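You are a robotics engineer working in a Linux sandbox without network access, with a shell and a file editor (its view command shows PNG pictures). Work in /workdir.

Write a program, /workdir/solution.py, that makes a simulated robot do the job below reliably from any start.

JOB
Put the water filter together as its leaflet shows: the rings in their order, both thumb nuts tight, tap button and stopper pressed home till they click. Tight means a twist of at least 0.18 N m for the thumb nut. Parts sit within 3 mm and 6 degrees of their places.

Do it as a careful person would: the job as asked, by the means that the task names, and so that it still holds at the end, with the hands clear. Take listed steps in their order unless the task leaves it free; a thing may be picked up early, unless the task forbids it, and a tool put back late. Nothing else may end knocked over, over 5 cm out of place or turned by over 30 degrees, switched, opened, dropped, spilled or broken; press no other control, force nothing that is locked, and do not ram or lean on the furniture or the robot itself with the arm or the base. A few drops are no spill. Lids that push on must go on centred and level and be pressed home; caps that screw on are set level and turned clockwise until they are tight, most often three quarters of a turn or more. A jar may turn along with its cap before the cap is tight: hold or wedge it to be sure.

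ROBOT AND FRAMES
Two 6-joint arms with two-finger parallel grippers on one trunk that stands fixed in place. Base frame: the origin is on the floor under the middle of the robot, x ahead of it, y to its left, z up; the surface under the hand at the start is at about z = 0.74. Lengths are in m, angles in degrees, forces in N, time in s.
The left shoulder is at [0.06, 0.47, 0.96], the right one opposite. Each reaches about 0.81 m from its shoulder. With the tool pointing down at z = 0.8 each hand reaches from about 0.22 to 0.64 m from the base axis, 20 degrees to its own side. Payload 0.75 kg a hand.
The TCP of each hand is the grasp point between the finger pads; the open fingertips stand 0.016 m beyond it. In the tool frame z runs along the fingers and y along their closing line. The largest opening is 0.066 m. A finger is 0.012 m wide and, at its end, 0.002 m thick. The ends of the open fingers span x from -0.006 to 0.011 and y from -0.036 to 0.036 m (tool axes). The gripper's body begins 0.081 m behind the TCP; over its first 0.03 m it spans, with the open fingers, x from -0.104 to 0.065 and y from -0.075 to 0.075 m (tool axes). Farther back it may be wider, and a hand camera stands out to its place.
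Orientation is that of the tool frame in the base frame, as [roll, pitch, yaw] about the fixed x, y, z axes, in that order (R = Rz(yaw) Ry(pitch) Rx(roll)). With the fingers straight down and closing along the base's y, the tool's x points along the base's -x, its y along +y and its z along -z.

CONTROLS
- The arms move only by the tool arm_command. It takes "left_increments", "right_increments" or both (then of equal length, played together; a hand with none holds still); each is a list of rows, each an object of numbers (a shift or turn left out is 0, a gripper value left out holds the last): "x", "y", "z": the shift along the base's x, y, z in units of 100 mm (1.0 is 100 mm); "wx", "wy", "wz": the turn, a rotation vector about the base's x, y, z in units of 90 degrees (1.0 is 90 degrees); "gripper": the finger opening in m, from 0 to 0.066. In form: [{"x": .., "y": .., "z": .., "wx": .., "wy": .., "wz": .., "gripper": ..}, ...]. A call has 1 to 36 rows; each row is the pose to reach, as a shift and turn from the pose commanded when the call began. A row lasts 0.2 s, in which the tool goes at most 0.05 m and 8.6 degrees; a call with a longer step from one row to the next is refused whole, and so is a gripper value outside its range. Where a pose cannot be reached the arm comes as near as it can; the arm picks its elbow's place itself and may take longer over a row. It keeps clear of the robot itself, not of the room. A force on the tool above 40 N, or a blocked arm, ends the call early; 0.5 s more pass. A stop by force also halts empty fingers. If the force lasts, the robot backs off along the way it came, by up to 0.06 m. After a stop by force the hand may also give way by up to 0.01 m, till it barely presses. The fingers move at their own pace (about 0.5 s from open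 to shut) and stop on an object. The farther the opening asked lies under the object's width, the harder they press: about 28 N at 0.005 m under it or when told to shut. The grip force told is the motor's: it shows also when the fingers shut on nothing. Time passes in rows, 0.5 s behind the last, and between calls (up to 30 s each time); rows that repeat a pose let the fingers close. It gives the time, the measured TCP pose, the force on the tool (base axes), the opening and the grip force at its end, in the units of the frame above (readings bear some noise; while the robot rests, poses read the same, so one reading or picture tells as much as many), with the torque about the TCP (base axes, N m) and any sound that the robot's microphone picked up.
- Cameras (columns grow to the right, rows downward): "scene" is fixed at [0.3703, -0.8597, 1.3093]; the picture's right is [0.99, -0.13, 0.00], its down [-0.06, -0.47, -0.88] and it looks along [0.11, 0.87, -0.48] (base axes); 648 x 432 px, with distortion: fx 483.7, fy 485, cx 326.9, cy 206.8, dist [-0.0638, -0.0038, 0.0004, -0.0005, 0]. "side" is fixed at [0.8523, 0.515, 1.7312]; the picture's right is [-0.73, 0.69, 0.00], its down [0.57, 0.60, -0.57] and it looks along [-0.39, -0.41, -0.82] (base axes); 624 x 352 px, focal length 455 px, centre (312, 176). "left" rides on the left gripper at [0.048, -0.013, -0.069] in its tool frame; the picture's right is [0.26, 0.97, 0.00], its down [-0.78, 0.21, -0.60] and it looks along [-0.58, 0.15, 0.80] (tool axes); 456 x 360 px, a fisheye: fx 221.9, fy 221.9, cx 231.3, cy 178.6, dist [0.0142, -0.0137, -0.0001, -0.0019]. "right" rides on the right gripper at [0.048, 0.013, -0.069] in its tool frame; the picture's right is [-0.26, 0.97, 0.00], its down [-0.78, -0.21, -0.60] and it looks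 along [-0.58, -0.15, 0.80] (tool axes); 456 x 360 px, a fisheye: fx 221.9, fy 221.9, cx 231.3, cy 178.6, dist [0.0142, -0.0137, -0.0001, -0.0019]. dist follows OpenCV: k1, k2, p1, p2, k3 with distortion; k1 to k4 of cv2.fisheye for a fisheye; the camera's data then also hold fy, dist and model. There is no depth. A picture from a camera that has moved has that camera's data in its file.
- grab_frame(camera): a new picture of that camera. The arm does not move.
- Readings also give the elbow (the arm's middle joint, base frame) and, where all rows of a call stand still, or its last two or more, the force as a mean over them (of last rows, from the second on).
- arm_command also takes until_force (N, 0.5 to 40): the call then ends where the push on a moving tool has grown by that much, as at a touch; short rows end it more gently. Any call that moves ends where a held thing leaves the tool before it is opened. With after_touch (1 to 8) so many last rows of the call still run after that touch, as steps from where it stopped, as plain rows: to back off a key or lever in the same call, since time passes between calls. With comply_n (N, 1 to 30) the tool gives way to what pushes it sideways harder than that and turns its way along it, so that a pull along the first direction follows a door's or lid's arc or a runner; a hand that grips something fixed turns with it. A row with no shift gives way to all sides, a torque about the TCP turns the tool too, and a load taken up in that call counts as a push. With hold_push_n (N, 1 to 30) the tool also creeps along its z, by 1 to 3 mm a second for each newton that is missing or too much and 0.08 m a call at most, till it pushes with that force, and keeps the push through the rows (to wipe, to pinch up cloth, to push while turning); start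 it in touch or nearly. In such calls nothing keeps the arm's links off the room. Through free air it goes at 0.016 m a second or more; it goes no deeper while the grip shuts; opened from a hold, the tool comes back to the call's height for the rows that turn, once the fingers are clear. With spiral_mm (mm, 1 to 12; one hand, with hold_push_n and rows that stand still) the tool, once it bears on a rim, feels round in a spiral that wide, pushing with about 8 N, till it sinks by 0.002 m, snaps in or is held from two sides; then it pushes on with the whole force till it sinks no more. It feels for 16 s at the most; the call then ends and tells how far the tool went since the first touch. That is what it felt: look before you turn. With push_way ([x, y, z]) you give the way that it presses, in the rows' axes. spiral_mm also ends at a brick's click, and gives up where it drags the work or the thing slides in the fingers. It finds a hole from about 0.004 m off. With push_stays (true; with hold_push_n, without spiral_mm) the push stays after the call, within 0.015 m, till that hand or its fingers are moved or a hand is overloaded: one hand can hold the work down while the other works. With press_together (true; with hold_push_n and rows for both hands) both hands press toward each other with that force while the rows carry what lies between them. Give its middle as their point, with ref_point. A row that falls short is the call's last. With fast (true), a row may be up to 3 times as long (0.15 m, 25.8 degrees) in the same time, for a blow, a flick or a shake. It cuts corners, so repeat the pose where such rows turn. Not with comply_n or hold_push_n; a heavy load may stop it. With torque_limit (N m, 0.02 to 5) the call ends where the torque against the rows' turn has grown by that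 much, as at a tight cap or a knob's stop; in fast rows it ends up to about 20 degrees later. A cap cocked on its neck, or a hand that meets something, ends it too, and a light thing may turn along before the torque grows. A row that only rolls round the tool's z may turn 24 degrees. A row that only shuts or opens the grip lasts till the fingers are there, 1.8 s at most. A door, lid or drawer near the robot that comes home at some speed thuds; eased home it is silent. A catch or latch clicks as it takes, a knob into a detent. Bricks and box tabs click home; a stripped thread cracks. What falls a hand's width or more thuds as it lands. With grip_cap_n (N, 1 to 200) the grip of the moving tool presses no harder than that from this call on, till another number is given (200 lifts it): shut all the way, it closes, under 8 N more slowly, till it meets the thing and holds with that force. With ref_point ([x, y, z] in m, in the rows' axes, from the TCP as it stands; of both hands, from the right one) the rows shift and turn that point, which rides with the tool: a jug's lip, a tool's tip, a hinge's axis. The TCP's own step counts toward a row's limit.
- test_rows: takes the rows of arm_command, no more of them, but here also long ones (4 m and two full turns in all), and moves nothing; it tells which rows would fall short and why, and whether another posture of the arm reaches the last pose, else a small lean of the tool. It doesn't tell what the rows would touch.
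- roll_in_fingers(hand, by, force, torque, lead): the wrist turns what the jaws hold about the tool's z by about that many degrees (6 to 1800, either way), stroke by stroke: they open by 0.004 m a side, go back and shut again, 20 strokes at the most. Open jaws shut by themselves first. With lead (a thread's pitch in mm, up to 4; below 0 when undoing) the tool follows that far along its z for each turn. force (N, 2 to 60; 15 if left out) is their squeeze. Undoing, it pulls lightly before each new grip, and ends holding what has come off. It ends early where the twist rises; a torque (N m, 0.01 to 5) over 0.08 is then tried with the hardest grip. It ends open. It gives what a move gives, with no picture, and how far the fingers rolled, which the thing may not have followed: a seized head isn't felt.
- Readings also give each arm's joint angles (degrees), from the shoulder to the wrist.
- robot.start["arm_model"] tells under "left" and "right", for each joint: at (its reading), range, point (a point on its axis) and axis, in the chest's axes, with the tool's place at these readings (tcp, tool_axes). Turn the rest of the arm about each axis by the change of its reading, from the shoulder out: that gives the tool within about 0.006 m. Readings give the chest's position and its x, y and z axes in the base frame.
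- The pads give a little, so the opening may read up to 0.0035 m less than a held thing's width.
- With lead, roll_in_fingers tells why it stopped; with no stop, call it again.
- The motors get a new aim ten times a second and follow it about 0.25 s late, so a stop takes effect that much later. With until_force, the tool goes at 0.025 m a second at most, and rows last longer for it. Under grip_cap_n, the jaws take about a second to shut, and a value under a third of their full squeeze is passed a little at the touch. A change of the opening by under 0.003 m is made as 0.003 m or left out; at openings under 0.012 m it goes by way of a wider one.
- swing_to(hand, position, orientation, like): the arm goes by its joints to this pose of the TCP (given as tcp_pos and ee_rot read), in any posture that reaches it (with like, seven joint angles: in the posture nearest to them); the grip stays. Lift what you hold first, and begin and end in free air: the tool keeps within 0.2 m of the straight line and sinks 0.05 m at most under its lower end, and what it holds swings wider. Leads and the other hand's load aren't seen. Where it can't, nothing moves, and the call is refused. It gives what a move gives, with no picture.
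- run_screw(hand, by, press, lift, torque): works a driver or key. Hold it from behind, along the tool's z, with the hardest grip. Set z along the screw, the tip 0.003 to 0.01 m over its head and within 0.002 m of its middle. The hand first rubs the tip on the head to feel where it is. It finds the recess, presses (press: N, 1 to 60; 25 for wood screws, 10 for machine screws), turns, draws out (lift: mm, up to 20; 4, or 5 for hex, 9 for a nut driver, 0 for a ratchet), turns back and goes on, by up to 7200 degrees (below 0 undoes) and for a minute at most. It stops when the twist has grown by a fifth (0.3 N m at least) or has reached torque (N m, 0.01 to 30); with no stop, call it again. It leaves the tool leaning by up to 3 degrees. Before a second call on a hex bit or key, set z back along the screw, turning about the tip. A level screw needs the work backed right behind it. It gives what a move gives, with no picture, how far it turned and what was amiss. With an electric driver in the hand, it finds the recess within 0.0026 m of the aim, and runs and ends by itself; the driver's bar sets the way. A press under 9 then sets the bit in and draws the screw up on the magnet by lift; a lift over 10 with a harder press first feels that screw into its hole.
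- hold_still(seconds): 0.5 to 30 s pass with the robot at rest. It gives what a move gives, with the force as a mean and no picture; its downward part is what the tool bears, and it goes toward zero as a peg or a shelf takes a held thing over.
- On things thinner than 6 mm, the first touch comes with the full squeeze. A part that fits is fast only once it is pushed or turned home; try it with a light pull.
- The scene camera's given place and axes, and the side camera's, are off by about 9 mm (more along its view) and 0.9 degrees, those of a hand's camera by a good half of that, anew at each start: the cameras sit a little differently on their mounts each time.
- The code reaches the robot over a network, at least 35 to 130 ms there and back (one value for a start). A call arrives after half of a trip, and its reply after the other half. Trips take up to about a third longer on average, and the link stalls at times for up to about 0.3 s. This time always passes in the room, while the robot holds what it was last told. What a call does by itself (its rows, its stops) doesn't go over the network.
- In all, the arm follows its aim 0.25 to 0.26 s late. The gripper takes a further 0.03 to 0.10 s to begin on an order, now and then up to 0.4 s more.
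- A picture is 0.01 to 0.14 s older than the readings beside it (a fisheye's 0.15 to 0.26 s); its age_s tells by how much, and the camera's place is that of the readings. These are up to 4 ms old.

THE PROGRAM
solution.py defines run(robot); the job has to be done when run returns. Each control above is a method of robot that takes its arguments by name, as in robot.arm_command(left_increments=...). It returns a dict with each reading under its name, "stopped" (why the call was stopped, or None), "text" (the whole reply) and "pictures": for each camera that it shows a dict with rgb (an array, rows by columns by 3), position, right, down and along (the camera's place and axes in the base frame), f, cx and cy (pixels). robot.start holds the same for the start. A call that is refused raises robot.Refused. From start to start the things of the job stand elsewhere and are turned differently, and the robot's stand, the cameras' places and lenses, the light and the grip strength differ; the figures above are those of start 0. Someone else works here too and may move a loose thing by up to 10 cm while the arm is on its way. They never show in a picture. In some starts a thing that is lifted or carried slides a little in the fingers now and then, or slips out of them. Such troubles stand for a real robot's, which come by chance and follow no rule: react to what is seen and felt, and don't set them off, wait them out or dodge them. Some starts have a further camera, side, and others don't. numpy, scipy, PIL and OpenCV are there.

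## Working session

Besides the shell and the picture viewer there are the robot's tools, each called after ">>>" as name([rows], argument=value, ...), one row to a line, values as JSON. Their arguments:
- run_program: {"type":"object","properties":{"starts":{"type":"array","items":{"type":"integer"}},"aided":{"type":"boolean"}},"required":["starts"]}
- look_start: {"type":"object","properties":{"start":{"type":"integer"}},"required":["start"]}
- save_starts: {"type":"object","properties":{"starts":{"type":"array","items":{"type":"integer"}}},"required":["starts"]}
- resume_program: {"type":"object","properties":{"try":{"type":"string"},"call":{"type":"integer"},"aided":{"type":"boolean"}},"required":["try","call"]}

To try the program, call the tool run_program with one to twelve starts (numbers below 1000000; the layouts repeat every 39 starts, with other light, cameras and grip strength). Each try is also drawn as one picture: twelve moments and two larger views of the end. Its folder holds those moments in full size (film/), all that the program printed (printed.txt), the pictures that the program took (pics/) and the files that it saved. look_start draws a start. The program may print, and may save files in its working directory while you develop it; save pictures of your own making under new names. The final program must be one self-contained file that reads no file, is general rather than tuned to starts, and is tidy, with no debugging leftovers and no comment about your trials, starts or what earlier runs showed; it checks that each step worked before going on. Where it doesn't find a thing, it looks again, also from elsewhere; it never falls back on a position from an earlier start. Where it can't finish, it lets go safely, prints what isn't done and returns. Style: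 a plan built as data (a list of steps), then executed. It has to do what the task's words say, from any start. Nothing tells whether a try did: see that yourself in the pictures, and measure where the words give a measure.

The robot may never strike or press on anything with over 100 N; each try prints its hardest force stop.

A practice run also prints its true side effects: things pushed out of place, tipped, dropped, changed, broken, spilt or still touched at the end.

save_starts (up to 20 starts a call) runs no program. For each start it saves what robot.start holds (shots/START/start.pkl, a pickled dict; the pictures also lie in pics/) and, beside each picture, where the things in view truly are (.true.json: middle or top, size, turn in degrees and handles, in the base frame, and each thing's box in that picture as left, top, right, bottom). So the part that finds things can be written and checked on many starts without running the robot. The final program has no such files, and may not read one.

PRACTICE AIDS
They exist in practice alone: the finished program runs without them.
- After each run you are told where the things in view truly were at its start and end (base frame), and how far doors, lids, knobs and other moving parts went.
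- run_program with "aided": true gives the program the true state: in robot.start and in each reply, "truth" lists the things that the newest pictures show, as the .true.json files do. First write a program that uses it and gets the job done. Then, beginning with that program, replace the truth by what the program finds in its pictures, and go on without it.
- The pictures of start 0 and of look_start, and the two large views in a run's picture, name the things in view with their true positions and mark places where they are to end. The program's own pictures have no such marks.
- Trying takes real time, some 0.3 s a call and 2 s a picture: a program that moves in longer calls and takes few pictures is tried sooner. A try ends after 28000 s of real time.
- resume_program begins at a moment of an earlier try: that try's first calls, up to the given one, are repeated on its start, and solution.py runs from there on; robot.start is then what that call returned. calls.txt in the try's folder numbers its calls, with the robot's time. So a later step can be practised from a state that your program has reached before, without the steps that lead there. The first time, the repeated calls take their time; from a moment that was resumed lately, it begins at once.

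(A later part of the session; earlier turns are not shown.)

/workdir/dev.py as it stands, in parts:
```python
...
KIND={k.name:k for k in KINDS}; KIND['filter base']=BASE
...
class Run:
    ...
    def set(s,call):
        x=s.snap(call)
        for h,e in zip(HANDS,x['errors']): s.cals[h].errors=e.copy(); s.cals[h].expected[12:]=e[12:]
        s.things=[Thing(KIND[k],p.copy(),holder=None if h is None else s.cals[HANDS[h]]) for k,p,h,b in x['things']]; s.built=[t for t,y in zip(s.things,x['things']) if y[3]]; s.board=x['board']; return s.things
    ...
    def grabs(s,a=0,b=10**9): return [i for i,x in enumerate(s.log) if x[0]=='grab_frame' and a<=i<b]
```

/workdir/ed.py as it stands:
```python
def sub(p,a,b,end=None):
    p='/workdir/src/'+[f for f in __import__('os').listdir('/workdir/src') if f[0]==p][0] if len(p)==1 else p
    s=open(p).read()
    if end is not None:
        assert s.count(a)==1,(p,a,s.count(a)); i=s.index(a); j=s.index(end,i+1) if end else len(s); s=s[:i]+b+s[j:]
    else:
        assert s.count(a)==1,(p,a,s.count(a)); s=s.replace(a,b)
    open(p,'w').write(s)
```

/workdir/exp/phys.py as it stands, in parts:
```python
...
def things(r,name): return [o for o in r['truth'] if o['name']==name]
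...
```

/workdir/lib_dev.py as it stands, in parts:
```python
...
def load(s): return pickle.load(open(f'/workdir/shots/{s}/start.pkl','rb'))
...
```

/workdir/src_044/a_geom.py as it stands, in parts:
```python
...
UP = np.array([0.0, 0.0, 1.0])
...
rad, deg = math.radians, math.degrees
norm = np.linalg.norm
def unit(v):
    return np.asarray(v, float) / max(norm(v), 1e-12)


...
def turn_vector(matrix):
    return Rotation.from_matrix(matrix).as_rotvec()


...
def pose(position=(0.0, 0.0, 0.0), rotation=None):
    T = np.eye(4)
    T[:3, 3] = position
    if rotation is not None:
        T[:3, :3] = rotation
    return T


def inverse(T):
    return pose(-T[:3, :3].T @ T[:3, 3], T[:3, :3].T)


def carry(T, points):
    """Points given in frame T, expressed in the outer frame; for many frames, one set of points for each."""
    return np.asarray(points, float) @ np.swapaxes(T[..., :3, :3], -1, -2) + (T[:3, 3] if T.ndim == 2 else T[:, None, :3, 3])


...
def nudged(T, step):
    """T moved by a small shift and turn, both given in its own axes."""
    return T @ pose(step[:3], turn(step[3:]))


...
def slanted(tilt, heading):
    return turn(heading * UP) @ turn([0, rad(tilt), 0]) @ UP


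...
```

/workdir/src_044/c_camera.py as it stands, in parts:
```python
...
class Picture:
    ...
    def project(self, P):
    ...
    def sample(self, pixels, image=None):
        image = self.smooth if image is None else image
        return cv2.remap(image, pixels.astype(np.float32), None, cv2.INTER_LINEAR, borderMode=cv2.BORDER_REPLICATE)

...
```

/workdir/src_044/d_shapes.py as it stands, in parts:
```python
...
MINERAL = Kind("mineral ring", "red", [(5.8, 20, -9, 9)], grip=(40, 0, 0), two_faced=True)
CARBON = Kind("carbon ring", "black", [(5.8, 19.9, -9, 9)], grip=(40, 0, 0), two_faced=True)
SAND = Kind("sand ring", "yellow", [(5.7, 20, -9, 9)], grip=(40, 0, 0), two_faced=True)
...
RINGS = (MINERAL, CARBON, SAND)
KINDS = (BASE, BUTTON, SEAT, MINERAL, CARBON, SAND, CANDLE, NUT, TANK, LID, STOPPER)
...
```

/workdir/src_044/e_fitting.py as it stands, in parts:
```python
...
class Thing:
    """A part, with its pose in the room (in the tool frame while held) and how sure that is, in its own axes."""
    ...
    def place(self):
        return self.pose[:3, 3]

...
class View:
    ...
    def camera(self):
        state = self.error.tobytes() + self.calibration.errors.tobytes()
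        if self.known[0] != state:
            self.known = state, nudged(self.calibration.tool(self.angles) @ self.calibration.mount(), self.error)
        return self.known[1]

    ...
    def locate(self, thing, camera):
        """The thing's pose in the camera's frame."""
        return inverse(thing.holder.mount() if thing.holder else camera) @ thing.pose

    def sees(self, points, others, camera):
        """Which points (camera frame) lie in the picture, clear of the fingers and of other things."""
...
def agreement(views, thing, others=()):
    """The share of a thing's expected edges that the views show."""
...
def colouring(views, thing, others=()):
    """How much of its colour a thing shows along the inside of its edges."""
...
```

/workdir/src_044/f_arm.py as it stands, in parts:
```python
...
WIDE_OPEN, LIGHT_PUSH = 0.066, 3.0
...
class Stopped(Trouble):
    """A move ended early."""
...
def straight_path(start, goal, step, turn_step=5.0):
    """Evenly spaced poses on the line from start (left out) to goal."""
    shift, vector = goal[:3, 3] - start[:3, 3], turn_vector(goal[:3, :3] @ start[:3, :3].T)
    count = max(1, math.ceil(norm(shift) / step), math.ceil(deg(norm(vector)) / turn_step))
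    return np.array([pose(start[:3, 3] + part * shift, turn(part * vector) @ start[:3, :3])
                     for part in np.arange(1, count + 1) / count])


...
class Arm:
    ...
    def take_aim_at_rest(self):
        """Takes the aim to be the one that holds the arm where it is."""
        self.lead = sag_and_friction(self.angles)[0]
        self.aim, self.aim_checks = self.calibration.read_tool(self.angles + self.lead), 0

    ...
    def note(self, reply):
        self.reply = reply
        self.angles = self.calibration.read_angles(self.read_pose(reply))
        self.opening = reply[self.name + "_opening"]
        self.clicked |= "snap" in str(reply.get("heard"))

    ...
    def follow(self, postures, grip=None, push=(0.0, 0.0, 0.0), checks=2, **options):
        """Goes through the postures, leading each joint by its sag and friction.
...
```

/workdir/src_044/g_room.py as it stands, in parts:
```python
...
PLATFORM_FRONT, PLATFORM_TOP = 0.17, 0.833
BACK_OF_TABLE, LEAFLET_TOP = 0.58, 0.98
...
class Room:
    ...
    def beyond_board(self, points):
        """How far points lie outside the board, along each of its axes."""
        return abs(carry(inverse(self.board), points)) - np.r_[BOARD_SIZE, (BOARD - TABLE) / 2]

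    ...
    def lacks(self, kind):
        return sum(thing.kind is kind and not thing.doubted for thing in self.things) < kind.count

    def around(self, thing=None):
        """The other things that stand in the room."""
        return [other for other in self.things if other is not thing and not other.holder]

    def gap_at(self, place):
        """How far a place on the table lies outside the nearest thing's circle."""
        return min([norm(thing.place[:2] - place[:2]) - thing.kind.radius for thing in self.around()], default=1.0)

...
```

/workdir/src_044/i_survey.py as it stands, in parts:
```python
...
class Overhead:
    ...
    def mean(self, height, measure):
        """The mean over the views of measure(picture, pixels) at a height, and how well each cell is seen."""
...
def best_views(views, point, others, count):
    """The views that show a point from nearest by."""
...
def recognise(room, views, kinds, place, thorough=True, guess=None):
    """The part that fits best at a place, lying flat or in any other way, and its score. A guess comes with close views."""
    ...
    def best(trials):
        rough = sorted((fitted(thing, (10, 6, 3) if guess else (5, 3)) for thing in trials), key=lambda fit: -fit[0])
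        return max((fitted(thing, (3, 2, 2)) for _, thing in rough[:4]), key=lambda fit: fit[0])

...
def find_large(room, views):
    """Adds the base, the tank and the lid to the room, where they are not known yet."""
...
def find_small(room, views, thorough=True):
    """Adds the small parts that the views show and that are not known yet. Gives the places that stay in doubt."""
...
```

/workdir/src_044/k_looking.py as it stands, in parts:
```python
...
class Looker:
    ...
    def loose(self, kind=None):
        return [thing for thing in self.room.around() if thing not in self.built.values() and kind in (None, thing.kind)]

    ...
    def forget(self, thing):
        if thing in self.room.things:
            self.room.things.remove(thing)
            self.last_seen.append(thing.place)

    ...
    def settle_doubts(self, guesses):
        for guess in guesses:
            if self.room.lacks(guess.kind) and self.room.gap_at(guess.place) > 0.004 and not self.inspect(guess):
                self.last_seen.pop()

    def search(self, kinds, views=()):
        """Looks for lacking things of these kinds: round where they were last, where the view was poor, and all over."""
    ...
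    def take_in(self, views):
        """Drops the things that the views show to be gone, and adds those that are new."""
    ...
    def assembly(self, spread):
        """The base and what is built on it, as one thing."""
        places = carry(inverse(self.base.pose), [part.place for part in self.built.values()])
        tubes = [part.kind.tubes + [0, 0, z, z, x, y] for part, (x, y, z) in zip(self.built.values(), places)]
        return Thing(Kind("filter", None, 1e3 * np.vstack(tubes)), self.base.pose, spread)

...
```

```bash
cd /workdir; cp -r src src_046; python - <<'E'
from ed import sub
sub('c','''np.minimum(((r - g) / r - 0.08) / 0.1, ((b - g) / r + 0.12) / 0.08),''','''np.minimum(((r - g) / r - 0.04 - 0.0022 * (245 - r).clip(0, 100)) / 0.1, ((b - g) / r + 0.12) / 0.08),''')
sub('c','''np.minimum((150 - r) / 40, (0.35 - abs(r - b) / r) / 0.1),''','''np.minimum((165 - r) / 50, (0.37 - abs(r - b) / r) / 0.1),''')
sub('e','def colouring(','''def ring_colour(views, ring, others):
    """The brightness of a ring's faces, and how much more red than yellow they are."""
    spokes = np.array([slanted(90, heading) for heading in np.radians(np.arange(0, 360, 15))])
    normals = np.vstack([0 * spokes + UP, 0 * spokes - UP, spokes])
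    points = np.vstack([0.013 * spokes + ring.kind.top * UP, 0.013 * spokes + ring.kind.bottom * UP, ring.kind.radius * spokes])
    colours = [np.zeros((0, 3))]
    for view in views:
        T = view.locate(ring, view.camera())
        seen = (normals @ unit(inverse(T)[:3, 3]) > 0.3) & view.sees(carry(T, points), others, view.camera())
        colours.append(view.picture.sample(view.picture.project(carry(T, points))[None])[0][seen])
    r, g, b = np.vstack(colours).T
    return np.median(2 * r - b), np.mean(0.7 * (r - g) - (g - b)), len(r)


''',end='')
E
cat > q12.py <<'E'
from dev import *
out=[]
for d in sys.argv[2:]:
    R=Run(d); c=[s['call'] for s in R.snaps if s['name']=='prepare']; T=R.set(c[0]); bad=d.endswith('046_start233')
    if bad:
        for t in T:
            if t.kind is MINERAL and t.place[1]>0.19: t.kind=CARBON
        T[:]=[t for t in T if t.place[0]>0.2]; T.append(Thing(MINERAL,pose([0.5785,0.1365,0.761])))
    V=[R.view(i) for i in R.grabs(1,c[0])[:24]]
    for t in T:
        if t.kind in RINGS:
            O=[o for o in T if o is not t]; out.append((d,'far',t.kind.name,*ring_colour(best_views(V,t.place,O,6),t,O)))
    for s in R.snaps:
        if s['name']=='pick' and s['thing'] and KIND[s['thing'][0][0]] in RINGS:
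            T2=R.set(s['call']); t=min(T2,key=lambda t:norm(t.place-s['thing'][0][1][:3,3]))
            if bad and t.kind is MINERAL and t.place[1]>0.19: t.kind=CARBON
            out.append((d,'close',t.kind.name,*ring_colour([R.view(i) for i in R.grabs(s['call']-8,s['call'])[-2:]],t,[o for o in T2 if o is not t])))
    del R
pickle.dump(out,open(sys.argv[1],'wb'))
E
(python q12.py n1.pkl runs/040* runs/043* &  python q12.py n2.pkl runs/044* runs/046*; wait); cat > q13.py <<'E'
import pickle,numpy as np
D=pickle.load(open('n1.pkl','rb'))+pickle.load(open('n2.pkl','rb'))
for w in ('far','close'):
  for k in sorted({d[2] for d in D}):
    A=np.array([d[3:] for d in D if d[1]==w and d[2]==k]); p=[0,2,10,50,90,98,100]
    print(w,k,len(A),np.nanpercentile(A[:,0],p).round(),np.nanpercentile(A[:,1],p).round(),A[:,2].min())
E
python q13.py
```

```text
far carbon ring 96 [ 50.  66.  82. 107. 133. 169. 174.] [-8. -5. -4. -1.  1.  3.  4.] 159.0
far mineral ring 96 [222. 238. 256. 287. 320. 340. 355.] [-1.  5. 11. 32. 48. 54. 57.] 123.0
far sand ring 96 [243. 264. 286. 344. 385. 398. 415.] [-111. -103.  -97.  -85.  -52.  -30.  -29.] 126.0
close carbon ring 95 [ 42.  54.  70.  90. 118. 143. 164.] [-6. -5. -4. -1.  1.  3.  4.] 0.0
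close mineral ring 96 [211. 233. 256. 294. 321. 340. 360.] [ 5. 13. 21. 38. 51. 56. 57.] 57.0
close sand ring 94 [265. 283. 295. 348. 391. 407. 412.] [-106. -104.  -98.  -83.  -58.  -51.  -43.] 43.0
numpy/_core/fromnumeric.py:3860: RuntimeWarning: Mean of empty slice.
  return _methods._mean(a, axis=axis, dtype=dtype,
numpy/_core/_methods.py:144: RuntimeWarning: invalid value encountered in scalar divide
  ret = ret.dtype.type(ret / rcount)
```

```bash
cd /workdir; python - <<'E'
import pickle,numpy as np
D=pickle.load(open('n1.pkl','rb'))+pickle.load(open('n2.pkl','rb'))
for k in sorted({d[2] for d in D}):
    A=np.array([d[3:] for d in D if d[2]==k]); print(k,np.nanpercentile(A[:,0]+2*abs(A[:,1]),[0,1,50,99,100]).round())
print([d for d in D if d[5]<30])
from ed import sub
sub('e','''def ring_colour(views, ring, others):
    """The brightness of a ring's faces, and how much more red than yellow they are."""''','''def ring_kind(views, ring, others):
    """Tells the rings apart by the colour of their faces: dark and dull, more yellow than red, or more red than yellow."""''')
sub('e','''    return np.median(2 * r - b), np.mean(0.7 * (r - g) - (g - b)), len(r)
''','''    if len(r) < 12:
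        return ring.kind
    redness = np.mean(0.7 * (r - g) - (g - b))
    return CARBON if np.median(2 * r - b) + 2 * abs(redness) < 220 else SAND if redness < -14 else MINERAL
''')
# recognise: ring kind by colour
sub('i','''    if not thorough or flat[0] > 0.68 and not -0.03 < inset < 0.004 and not guess:
        return flat
    other = best([''','''    if not thorough or flat[0] > 0.68 and not -0.03 < inset < 0.004 and not guess:
        return named(*flat)
    other = best([''')
sub('i','''        thing.pose = nudged(thing.pose, [0, 0, 0, math.pi, 0, 0])
    return score, thing
''','''        thing.pose = nudged(thing.pose, [0, 0, 0, math.pi, 0, 0])
    return named(score, thing)
''')
sub('i','''    flat = best([Thing(''','''    def named(score, thing):
        return score, replace(thing, kind=ring_kind(views, thing, others)) if thing.kind in RINGS and score > 0.4 else thing

    flat = best([Thing(''')
sub('i','''        if kinds and room.gap_at(place) > 0.004 and sum(each == colour for _, each, _ in doubtful) < 4:
            score, thing = recognise(room, views, kinds, place, thorough)
            if score > (0.5 if thorough else 0.4):
                room.things.append(thing)
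            else:
                doubtful.append((score, colour, thing))
''','''        if kinds and place[0] > FRONT_OF_TABLE and room.gap_at(place) > 0.004 and doubts[colour] < 4:
            score, thing = recognise(room, views, kinds, place, thorough)
            if score > (0.5 if thorough else 0.4) and room.lacks(thing.kind):
                room.things.append(thing)
            elif room.beyond_board(thing.place).max() < 0.15:
                doubtful.append((score, thing))
                doubts[colour] += 1
''')
sub('i','''    doubtful = []
    for place, colour in likely''','''    doubtful, doubts = [], Counter()
    for place, colour in likely''')
sub('i','for _, _, thing in sorted(doubtful','for _, thing in sorted(doubtful')
sub('i','(cells[..., 0] > PLATFORM_FRONT + 0.03)','(cells[..., 0] > FRONT_OF_TABLE)')
sub('g','BACK_OF_TABLE, LEAFLET_TOP = 0.58, 0.98','FRONT_OF_TABLE, BACK_OF_TABLE, LEAFLET_TOP = 0.2, 0.58, 0.98')
sub('a','import math\n','import math\nfrom collections import Counter\n')
E
grep -n "colouring\|RINGS" src/*.py
```

```text
carbon ring [ 42.  51. 102. 174. 191.]
mineral ring [237. 267. 362. 444. 462.]
sand ring [302. 326. 516. 606. 626.]
[('runs/040_start24', 'close', 'carbon ring', np.float64(nan), np.float64(nan), 0)]
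src/d_shapes.py:90:RINGS = (MINERAL, CARBON, SAND)
src/i_survey.py:190:        return score, replace(thing, kind=ring_kind(views, thing, others)) if thing.kind in RINGS and score > 0.4 else thing
src/k_looking.py:105:        if found.kind in RINGS:
src/k_looking.py:106:            found.kind = max(RINGS, key=lambda kind: colouring(views, replace(found, kind=kind), self.room.things) + 0.15 * (kind is found.kind))
```

```bash
cd /workdir; python - <<'E'
from ed import sub
sub('i','''        kinds = [kind for kind in KINDS if kind.colour == colour and room.lacks(kind)]
''','''        kinds = [kind for kind in KINDS if kind.colour == colour and room.lacks(kind)]
        if thorough and not kinds and colour != "white":
            kinds = [kind for kind in RINGS if room.lacks(kind)][:1]
''')
sub('k','''    def inspect(self, thing):''','''    def forget_gone(self, views, things):
        """Forgets those of the things that near views show to be gone."""
        for thing in things:
            near = [view for view in best_views(views, thing.place, self.room.around(thing), 3)
                    if norm(view.camera()[:3, 3] - thing.place) < 0.33]
            if len(near) > 1 and agreement(near, thing, self.room.things) < 0.15:
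                self.forget(thing)

    def find_lost(self):
        if self.last_seen:
            self.search(KINDS)

    def inspect(self, thing):''')
sub('k','''        known = thing in self.room.things
        self.room.things = [other''','''        known = thing in self.room.things
        self.forget_gone(views, [other for other in self.loose() if known and other is not thing])
        self.room.things = [other''')
sub('k','''        if found.kind in RINGS:''','',end='        found.doubted = False')
sub('k','''            if new:
                views += new
                self.take_in(views)
''','''            if new:
                views += new
                self.forget_gone(views, self.loose())
                find_large(self.room, views)
                self.settle_doubts(find_small(self.room, views))
''')
sub('k','''    def take_in(self, views):''','',end='    def assembly(')
# arm: long calls are split; holding test
sub('f','''        rows = []
        for T in np.vstack(''','''        path = np.vstack([straight_path(start, end, 0.045, 8.5) for start, end in zip([self.aim, *aims], aims)])
        for batch in np.array_split(path, math.ceil(len(path) / 36)):
            self.note(self.robot.arm_command(**{self.name + "_increments": [self.row(aim, grip) for aim in batch]}, **options))
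            self.aim = batch[-1]
            if self.reply["stopped"]:
                self.take_aim_at_rest()
                raise Stopped(f"the {self.name} arm was stopped: {self.reply['stopped']}")

''',end='    def follow(')
sub('f','''    def send(self, aims''','''    @property
    def holds(self):
        """Whether the fingers are still kept apart by the part that they took."""
        return self.opening > 0.7 * self.held.kind.width - 0.0028

    def row(self, aim, grip):
        shift, vector = aim[:3, 3] - self.aim[:3, 3], turn_vector(aim[:3, :3] @ self.aim[:3, :3].T)
        row = dict(zip(("x", "y", "z", "wx", "wy", "wz"), np.r_[shift / 0.1, vector / rad(90)].round(6).tolist()))
        return row if grip is None else {**row, "gripper": float(np.clip(grip, 0, WIDE_OPEN))}

    def send(self, aims''')
E
grep -n "0.5 \* \|kind.width" src/l_handling.py; grep -h "see_in_hand" runs/04[0346]*/out.txt | sed 's/.* op\([0-9.]*\).*/\1/' | awk '{print int($1)}' | sort -n | uniq -c | tr '\n' ';'
```

```text
50:        if abs(arm.opening - kind.width + 0.001) > 0.3 * kind.width + 0.001:
72:        if score < (0.2 if thing.kind is TANK else 0.3) or arm.opening < 0.5 * thing.kind.width:
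299:        self.travel(arm, arm.calibration.angles(shifted(tools[best], 0.035 * UP)), WIDE_OPEN)
369:                if arm.held and arm.opening < 0.5 * arm.held.kind.width:
      2 0;      1 2;     99 3;     70 4;      3 25;    414 26;    107 27;    103 28;      1 30;    147 36;    629 38;    515 39;    254 52;    429 53;      1 54;
```

```bash
cd /workdir && ls && wc -l src/*.py && cat src/l_handling.py
```

```text
__pycache__
an1.py
cal1.py
cal2.out
cal2.pkl
cal2.py
cal3.py
cal4.py
cal5.py
cals.json
col1.py
cols_040.pkl
cols_043.pkl
cols_044.pkl
cols_046.pkl
dev.py
dev_fit.py
ed.py
exp
fing.pkl
fing1.py
fing2.py
fing3.pkl
fing3.py
fing4.py
fing5.py
fing6.py
fr1.py
fr2.py
g1.py
g2.py
lib_dev.py
mk.sh
n1.pkl
n2.pkl
par.sh
pics
q1.py
q10.py
q11.py
q12.py
q13.py
q2.py
q3.py
q4.py
q5.py
q6.py
q7.py
q8.py
q9.py
rooms
runs
shots
shp1.pkl
shp1.py
shp2.py
shp3.py
sol_040.py
solution.py
src
src_040
src_043
src_044
src_046
start0
stiff1.py
stiff2.py
stiff3.py
summ.py
sv1.py
t1.py
t2.py
t3.py
t4.py
t5.py
t6.py
t7.py
t8.py
t9.py
u1.py
u10.py
u11.py
u12.py
u13.py
u14.py
u2.py
u3.py
u4.py
u5.py
u6.py
u7.py
u8.py
u9.py
v
w1.py
w2.py
w3.py
w4.py
w5.py
w6.py
x1.py
x2.py
x3.py
x4.py
x5.py
x6.py
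x7.py
y1.py
y2.py
y3.py
y4.py
y5.py
y6.py
y7.py
y8.py
z1.py
z2.py
z3.py
z4.py
z5.py
z6.py
   112 src/a_geom.py
    91 src/b_kinematics.py
   136 src/c_camera.py
   101 src/d_shapes.py
   215 src/e_fitting.py
   187 src/f_arm.py
   156 src/g_room.py
   208 src/h_grasps.py
   272 src/i_survey.py
    47 src/j_plan.py
   198 src/k_looking.py
   430 src/l_handling.py
  2153 total
# ---------------------------------------------------------------- handling the parts

FINGERTIP = np.array([0.0075, 0.0, 0.016])
TAP_HANDLE = Kind("tap", None, [(0, 11, -12, 11)], grip=(22, 2, 0))
# How a part may have moved in the fingers: what is free, how unlikely that is, and the turn to begin the fit from.
WAYS_IN_HAND = [(GRIPPED, 0.0, (0, 0, 0)), *((PIVOTED, 0.05, (0, angle, 0)) for angle in (0, -0.25, 0.25, -0.5, 0.5)),
                *((TWISTED, 0.15, (angle, 0, 0)) for angle in (0, -0.07, 0.07))]
FEELING_OFFSETS = [np.zeros(3)] * 3 + [0.0018 * slanted(90, rad(heading)) for heading in (0, 180, 120, 300, 240, 60)]


def set_on(tool, held, goal):
    """The tool's pose, turned as little as can be, in which a held part lies as the goal does."""
    part = tool @ held.pose
    return pose(goal[:3, 3], turn_onto(part[:3, 2], goal[:3, 2]) @ part[:3, :3]) @ inverse(held.pose)


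def gripped(held, kind):
    """A part's pose in the tool frame once the pads have squared and centred it, with its y along their closing line."""
    R = turn_onto(UP, held[:3, 2] * [1, kind is TANK or abs(held[1, 2]) > 0.07, 1])
    R = R @ turn(math.atan2(-R[1, 0], R[1, 1]) * UP)
    x, y, z = held[:3, 3]
    return pose([x, R[1] @ [0, math.copysign(kind.grip_radius, y), -kind.grip_height], z], R)


class Assembler(Looker):
    """Carries out the steps of the plan."""

    def clicked(self):
        """Whether a click was heard since the last part was picked up."""
        return any(arm.clicked for arm in self.arms)

    # ---- picking up and putting down

    def confirm(self, arm, thing):
        """Looks whether a part still lies where it did. Tells by how much it is seen beside that."""
        view, seen = arm.look(), replace(thing, spread=UPRIGHT)
        score = refit([view], seen, self.room.around(thing))
        shift, ray = seen.place - thing.place, unit(seen.place - view.camera()[:3, 3])
        shift -= 0.7 * ray * (shift @ ray)
        if score < 0.3 or norm(shift) > 0.005:
            raise Trouble(f"the {thing.kind.name} is no longer where it was")
        return shift

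    def pick(self, thing, move):
        arm, kind, back = move.arm, thing.kind, way_back(move.tool)
        self.travel(arm, arm.calibration.angles(shifted(move.tool, HEADROOM * back)), gap_for(kind))
        if arm.close_in(shifted(move.tool, self.confirm(arm, thing) * [1, 1, 0.5]), PINCH, -back) > 0.005:
            raise Trouble(f"something is in the way to the {kind.name}")
        arm.set_grip(0)
        if abs(arm.opening - kind.width + 0.001) > 0.3 * kind.width + 0.001:
            raise Trouble(f"the fingers missed the {kind.name}")
        for each in self.arms:
            each.clicked = False
        thing.pose, thing.holder, arm.held = gripped(inverse(arm.tool) @ thing.pose, kind), arm.calibration, thing
        self.rise(arm, HEADROOM, back)
        self.see_in_hand(arm, arm.look())

    def see_in_hand(self, arm, view):
        """Finds how the held part lies in the fingers: turned as before, unless the view clearly shows otherwise."""
        thing, down = arm.held, -arm.tool[2, :3] * [1, 0, 1]
        if thing.kind is SEAT:
            thing.stretch = 1.0, np.clip((arm.opening + 0.001) / SEAT.width, 0.9, 1.0), 1.0
        squared = gripped(thing.pose, thing.kind)
        fits, others = [], self.room.around() if thing.kind is TANK else ()
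        for (spread, doubt, vector), slide in product(WAYS_IN_HAND, (0, 0.005)):
            guess = turned_about(squared, PINCH, squared[:3, :3] @ vector)
            trial = replace(thing, pose=shifted(guess, slide * down), spread=spread)
            score = refit([view], trial, others, (12 if thing.kind is TANK else 8, 8, 5, 3, 2))
            change = 0.4 * angle_between(trial.axis, thing.axis) + 8 * norm(trial.place - thing.place)
            fits.append((score - doubt * (thing.kind is not TANK) - change, score, trial.pose))
        _, score, thing.pose = max(fits, key=lambda fit: fit[0])
        if score < (0.2 if thing.kind is TANK else 0.3) or arm.opening < 0.5 * thing.kind.width:
            raise Trouble(f"the {thing.kind.name} does not lie well in the fingers")

    def hover(self, arm, stop):
        """Carries the held part over a stop. Gives the tool's pose at that stop."""
        tools = stop.pose @ SPINS @ inverse(arm.held.pose)
        costs = rate_tools(self.room, arm, tools, arm.held.kind, stop, spare=-0.002)
        if not np.isfinite(costs).any():
            raise Trouble(f"the {arm.held.kind.name} cannot be put down as it lies in the fingers")
        self.travel(arm, arm.calibration.angles(shifted(tools[costs.argmin()], stop.headroom * UP)))
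        return tools[costs.argmin()]

    def release(self, arm):
        thing = arm.held
        thing.pose, thing.holder, thing.stretch, arm.held = arm.tool @ thing.pose, None, Thing.stretch, None
        return thing

    def let_go(self, arm, narrow=False):
        thing = self.release(arm)
        arm.relax()
        arm.set_grip(max(gap_for(thing.kind, narrow), arm.opening + 0.008))
        self.rise(arm, HEADROOM, UP if narrow else way_back(arm.tool))
        return thing

    def set_down(self, arm, stop):
        tool = self.hover(arm, stop)
        arm.go_straight(shifted(tool, 0.01 * UP), 0.008)
        arm.lower(tool[2, 3] - 0.02)
        return self.let_go(arm)

    # ---- making room

    def fetch(self, thing, keep_free=()):
        """Takes a part to a free place, first moving what keeps the hand from it. Tells whether it could be reached."""
        for limit in (5.0, 5.5, np.inf):
            others = [*self.room.around(thing), *keep_free]
            places = free_places(self.room, thing.kind, others)
            move = plan_fetch(self.room, thing, places, others)
            if move and move.cost < limit:
                self.pick(thing, move)
                self.set_down(move.arm, move.stop)
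                return True
            if places and limit < np.inf and not keep_free:
                blocker = find_blocker(self.room, thing)
                if blocker in self.loose():
                    self.fetch(self.inspected(blocker), [Thing(BASE, shifted(thing.pose, -0.02 * UP))])
                elif self.room_to_draw():
                    self.draw_base()
        return False

    def inspected(self, thing):
        found = self.inspect(thing)
        if found is None:
            raise Trouble(f"the {thing.kind.name} is no longer where it was")
        return found

    def drawn_base(self):
        """The base as it would stand after a pull on its tap, towards the robot."""
        return Thing(BASE, shifted(self.base.pose, 0.05 * unit(self.base.pose[:3, 0] - [0.6, 0, 0])))

    def room_to_draw(self):
        return len(self.built) == 1 and self.room.beyond_board(self.drawn_base().place)[:2].max() < -0.07

    def draw_base(self):
        """Draws the base nearer by its tap, after clearing the way."""
        ghost, tap = self.drawn_base(), pose([*TAP.tubes[0, 4:], 0.051])
        for thing in self.loose():
            gaps = norm(np.array([ghost.place, (ghost.pose @ tap)[:3, 3]])[:, :2] - thing.place[:2], axis=1) - thing.kind.radius
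            in_the_way = gaps[0] < BASE.radius + 0.012 or gaps[1] < 0.06 * (thing.kind.top > 0.02)
            if in_the_way and not self.fetch(self.inspected(thing), [ghost]):
                raise Trouble(f"the {thing.kind.name} is in the base's way")
        grasps, grasp_costs = square_grasps(TAP_HANDLE)
        rated = [rate_grasps(self.room, grasps, TAP_HANDLE, Stop(base.pose @ tap, [base, *self.loose()], final=True)) for base in (self.base, ghost)]
        costs = rated[0][1] + rated[1][1] + grasp_costs
        if not np.isfinite(costs).any():
            raise Trouble("the tap is out of reach")
        best = np.unravel_index(costs.argmin(), costs.shape)
        arm, tool, shift = self.arms[best[0]], rated[0][0][best], ghost.place - self.base.place
        self.travel(arm, arm.calibration.angles(shifted(tool, HEADROOM * UP)), gap_for(TAP_HANDLE, True))
        if not self.base_stands(arm.look()) or arm.close_in(tool, PINCH) > 0.005:
            raise Trouble("the base is not where it was")
        arm.set_grip(0)
        arm.go_straight(shifted(tool, shift), 0.004, push=5 * unit(shift), checks=0)
        arm.relax()
        handle = carry(arm.tool, PINCH)
        heading = spun(math.atan2(*(handle - self.base.place)[1::-1]))
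        self.shift_base(shifted(heading, np.r_[handle[:2] - carry(heading, tap[:3, 3])[:2], BOARD]))
        arm.set_grip(gap_for(TAP_HANDLE))
        self.rise(arm, HEADROOM)
        self.find_base_again()

    def prepare(self):
        """Brings the base within reach, and fetches the parts that the hand could not get at when their turn comes."""
        ghosts = self.finished_filter()
        while self.room_to_draw() and not all(
                within_reach(self.room, step.kind, self.goal(step, [self.base, *list(ghosts.values())[:index]], ghosts[step]))
                for index, step in enumerate(ghosts)):
            self.draw_base()
            ghosts = self.finished_filter()
        for kind in KINDS[1:]:
            for thing in self.loose(kind):
                earlier = [ghost for ghost in self.finished_filter().values() if KINDS.index(ghost.kind) < KINDS.index(kind)]
                if thing in self.room.things and not within_reach(self.room, kind, Stop(thing.pose, self.room.around(thing) + earlier)):
                    self.fetch(self.inspected(thing))

    def finished_filter(self):
        """For each step that fits a part, that part as it will stand."""
        ghosts, supports = {}, {BASE: self.base}
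        for step in PLAN:
            if step.action == "fit":
                ghosts[step] = supports[step.kind] = Thing(step.kind, supports[step.support].pose @ pose(1e-3 * np.array(step.place)))
        return ghosts

    # ---- the steps

    def goal(self, step, things, ghost=None):
        place = ghost.place if ghost else carry(self.built[step.support, 0].pose, 1e-3 * np.array(step.place))
        return Stop(pose(place), things, 1e-3 * step.drop, True)

    def choose(self, step):
        """The part for a step: one that lies at its place already, else the one farthest to that side."""
        place = self.goal(step, []).pose[:3, 3]
        self.search([step.kind])
        if self.room.lacks(step.kind):
            self.search_on_things(step.kind)
        if self.room.lacks(step.kind):
            self.inspect(Thing(step.kind, pose(place)))
        if not self.loose(step.kind):
            raise Trouble(f"no {step.kind.name} was found")
        return max(self.loose(step.kind), key=lambda thing: (
            not thing.doubted, norm(thing.place[:2] - place[:2]) < 0.03, thing.place[1] * (place - self.base.place)[1]))

    def bring(self, step):
        """Gets a part for the step into a hand, in a grasp that serves at its place, unless it lies there already."""
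        part = None
        for _ in range(6):
            part = self.inspect(part if part in self.loose(step.kind) else self.choose(step))
            if part not in self.loose(step.kind):
                continue
            goal = self.goal(step, self.room.around(part))
            if norm(part.place - goal.pose[:3, 3]) < 0.0025:
                return part
            move = plan_move(self.room, part, goal)
            if move is None:
                part.doubted = not self.fetch(part)
                if part.doubted:
                    raise Trouble(f"the {step.kind.name} is out of reach")
                continue
            self.pick(part, move)
            if move.stop.final:
                return part
            self.set_down(move.arm, move.stop)
        raise Trouble(f"the {step.kind.name} could not be gripped as its place asks")

    def line_up(self, arm, step, offset):
        """Brings the held part just over where it will first touch. Gives the tool's height with the part home."""
        part, goal = arm.held, shifted(self.goal(step, []).pose, offset)
        tool = self.hover(arm, self.goal(step, self.room.around()))
        for count in range(7):
            better, foot = set_on(tool, part, goal), carry(part.pose, part.kind.bottom * UP)
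            if norm(difference(tool, better)[3:]) > rad(6):
                tool = self.hover(arm, self.goal(step, self.room.around()))
                better = set_on(tool, part, goal)
            arm.close_in(shifted(better, (1e-3 * step.slide + 0.003) * UP), foot)
            self.see_in_hand(arm, arm.look())
            seen = arm.tool @ part.pose
            aside = norm((carry(seen, part.kind.bottom * UP) - goal[:3, 3])[:2])
            if aside < (5e-4 + 0.006 * part.kind.radius) * (1 + 0.15 * count) and tilt_of(seen) < step.askew + 0.3 * count:
                return arm.tool[2, 3] - (seen - goal)[2, 3]
        raise Trouble(f"the {step.kind.name} could not be lined up")

    def slide_on(self, arm, step):
        """Lowers the held part into its place and lets go. Where it catches, it is lifted and tried again, then a little aside."""
        measured = False
        for count, offset in enumerate(FEELING_OFFSETS):
            self.hover(arm, self.goal(step, self.room.around()))
            view = arm.look()
            self.see_in_hand(arm, view)
            if not measured and (count == 2 or not self.base_stands(view)):
                self.find_base_again()
                measured = True
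            if arm.lower(self.line_up(arm, step, offset)) < min(0.012, 4.3e-4 * step.slide):
                return self.let_go(arm, narrow=True)
            arm.relax()
            self.rise(arm)
        raise Trouble(f"the {step.kind.name} does not go on")

    def fit(self, step):
        part, views = self.bring(step), []
        for arm in self.arms:
            if arm.held:
                self.slide_on(arm, step)
                views.append(arm.look())
        self.check(step, part, views)
        self.built[step.slot] = part

    def check(self, step, part, views):
        """Makes sure that a part sits in its place, and notes how exactly."""
        for again in (part.kind.radius > 0.05 or not views, True):
            part.pose, part.spread = self.goal(step, []).pose, NEARLY
            if again:
                views = views + self.look_at(part.place + part.kind.top * UP, 0.04 + part.kind.radius)
            score = refit(views, part, self.room.things, (6, 4, 3, 2, 2))
            miss = part.place - self.goal(step, []).pose[:3, 3]
            if score > 0.35 and norm(miss) < 0.0028 and tilt_of(part.pose) < 5:
                part.pose = pose(part.place * [1, 1, 0] + (part.place - miss) * UP)
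                return
        raise Trouble(f"the {part.kind.name} does not sit in its place")

    def press(self, step):
        """Presses a part home, unless it has clicked home already."""
        part = self.built[step.slot]
        if not self.clicked():
            self.push_on(part, step.force)
        if not self.clicked():
            raise Trouble(f"the {step.kind.name} did not click")
        part.pose = shifted(part.pose, UP * (self.goal(step, []).pose[2, 3] - part.place[2]))

    def push_on(self, part, most):
        """Pushes on a part with the shut fingertips, harder and harder till it clicks."""
        turns = [grasp_pose(part.kind, lean)[:3, :3] for lean in range(6, 66, 6)]
        touches = np.array([pose((part.kind.top + 0.008) * UP - R @ FINGERTIP, R) for R in turns])
        tools, costs = rate_grasps(self.room, touches, part.kind, Stop(part.pose, self.room.around(part), final=True))
        best = np.unravel_index((costs + 0.1 * np.arange(len(turns))).argmin(), costs.shape)
        if not np.isfinite(costs[best]):
            raise Trouble(f"the {part.kind.name} is out of reach")
        arm = self.arms[best[0]]
        self.travel(arm, arm.calibration.angles(shifted(tools[best], 0.035 * UP)), WIDE_OPEN)
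        tool = shifted(tools[best], self.confirm(arm, part))
        arm.set_grip(0)
        arm.close_in(tool, FINGERTIP)
        arm.lower(arm.tool[2, 3] - 0.016)
        touching = arm.angles[None]
        for force in np.arange(4, most + 1, 4):
            if not self.clicked():
                arm.follow(touching, push=-force * UP, checks=0)
        arm.relax()
        self.rise(arm, HEADROOM)

    def see_nut(self, arm, nut):
        """Finds where a nut stands on its rod."""
        view = arm.look()
        trials = [replace(nut, pose=shifted(nut.pose, rise * UP), spread=UPRIGHT) for rise in (0, -0.004, 0.004)]
        scores = [refit([view], trial, (), (8, 5, 3, 2)) for trial in trials]
        if max(scores) < 0.45:
            raise Trouble("the thumb nut is not where it was")
        nut.pose = pose(trials[np.argmax(scores)].place)

    def stroke(self, arm, nut, count):
        """Grips a nut and turns it about its axis, pressing the base down. Tells after how many steps the twist stopped it."""
        arm.set_grip(0)
        if abs(arm.opening - NUT.width) > 0.005:
            raise Trouble("the fingers missed the thumb nut")
        self.see_nut(arm, nut)
        tools = np.array([turned_about(arm.tool, nut.place, -rad(STROKE_STEP) * index * UP) for index in range(1, count + 1)])
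        postures = arm.calibration.angles(tools)
        count = np.append(comfort(postures) < -LEEWAY / 2, True).argmax()
        if count < 5:
            raise Trouble("the thumb nut is out of reach")
        try:
            arm.follow(postures[:count], push=-12 * UP, checks=0, torque_limit=0.25)
            arm.relax()
            stalled = False
        except Stopped:
            count, stalled = norm(postures[:count] - arm.angles, axis=1).argmin(), "torque" in arm.reply["stopped"]
        arm.set_grip(gap_for(NUT, True))
        return count, stalled

    def tighten(self, step):
        """Turns a nut clockwise, stroke by stroke, till the twist stops a stroke and then another at its very start."""
        nut, home = self.built[step.slot], self.goal(step, []).pose[:3, 3]
        planned = np.r_[home[:2], nut.place[2]]
        nut.pose = pose(planned)
        arm, tools = plan_stroke(self.room, nut)
        at = middle = len(tools) // 2
        self.travel(arm, arm.calibration.angles(shifted(tools[at], NUT_HEADROOM * UP)), gap_for(NUT, True))
        if arm.close_in(shifted(tools[at], self.confirm(arm, nut) * [1, 1, 0]), PINCH) > 0.005:
            raise Trouble("something is in the way to the thumb nut")
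        stalls = strokes = 0
        while stalls < 2:
            if strokes * len(tools) * STROKE_STEP > 12 * 360 or norm(nut.place - home) > 0.02:
                raise Trouble("the thumb nut does not turn tight")
            arm.follow(arm.calibration.angles(shifted(tools[:at + 1:2][::-1], nut.place - planned)))
            at, stalled = self.stroke(arm, nut, len(tools) - 1)
            stalls, strokes = stalled * (stalls + 1 if at < 10 else 1), strokes + 1
        arm.follow(arm.calibration.angles(shifted(tools[min(at, middle):middle + 1], nut.place - planned)))
        self.rise(arm, HEADROOM)
        view = arm.look()
        if norm((nut.place - planned)[:2]) > 0.0015:
            self.find_base_again()
        self.check(step, nut, [view])

    def recover(self):
        """Gets the hands clear after trouble, and puts down what they still hold."""
        for arm in self.arms:
            if arm.held or not self.parked(arm):
                arm.relax()
                if arm.held and arm.opening < 0.5 * arm.held.kind.width:
                    self.forget(self.release(arm))
                if not arm.held:
                    arm.set_grip(arm.opening + 0.012)
                self.rise(arm, 0.02)
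            if arm.held:
                self.put_aside(arm)

    def put_aside(self, arm):
        kind, others = arm.held.kind, self.room.around()
        axes = UP, (arm.tool @ arm.held.pose)[:3, 2], *(slanted(90, heading) for heading in HEADINGS), -UP
        for above, axis, place in product((0.003, 0.015), axes, free_places(self.room, kind, others)):
            stop = Stop(lying(kind, place, axis, BOARD + above), others)
            if np.isfinite(rate_tools(self.room, arm, stop.pose @ SPINS @ inverse(arm.held.pose), kind, stop)).any():
                return self.set_down(arm, stop)
        raise Trouble(f"there is no place to put the {kind.name} down")


# ---------------------------------------------------------------- the job

ATTEMPTS = 8
# A fit or a plan that breaks down numerically counts as a failed attempt, too.
MISHAPS = (Trouble, ArithmeticError, LookupError, ValueError)


def insist(robot, worker, action, *arguments):
    """Does something, and after trouble recovers and tries again. Gives the last trouble, or None once it has worked."""
    trouble, worker.room.balked = None, []
    for attempt in range(ATTEMPTS):
        worker.room.whim = np.random.default_rng(attempt).normal(0, 2, 6) * (attempt > 1)
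        try:
            if trouble:
                worker.recover()
                worker.find_base_again()
            action(*arguments)
            return None
        except (*MISHAPS, robot.Refused) as error:
            trouble = error
            worker.room.balked += [arm.angles for arm in worker.arms if not worker.parked(arm)]
    return trouble


def run(robot):
    worker = Assembler(robot)
    to_do = list(PLAN)
    trouble = insist(robot, worker, worker.survey)
    if not trouble:
        insist(robot, worker, worker.prepare)
    while to_do and not trouble:
        trouble = insist(robot, worker, getattr(worker, to_do[0].action), to_do[0])
        if not trouble:
            to_do.pop(0)
    try:
        worker.recover()
        for arm in worker.arms:
            worker.park(arm)
    except (*MISHAPS, robot.Refused) as error:
        print(f"The hands are not clear: {error}.")
    if to_do:
        print(f"Stopped, because {trouble}. Not done: {', '.join(map(str, to_do))}.")
    else:
        print("The filter is put together.")
```

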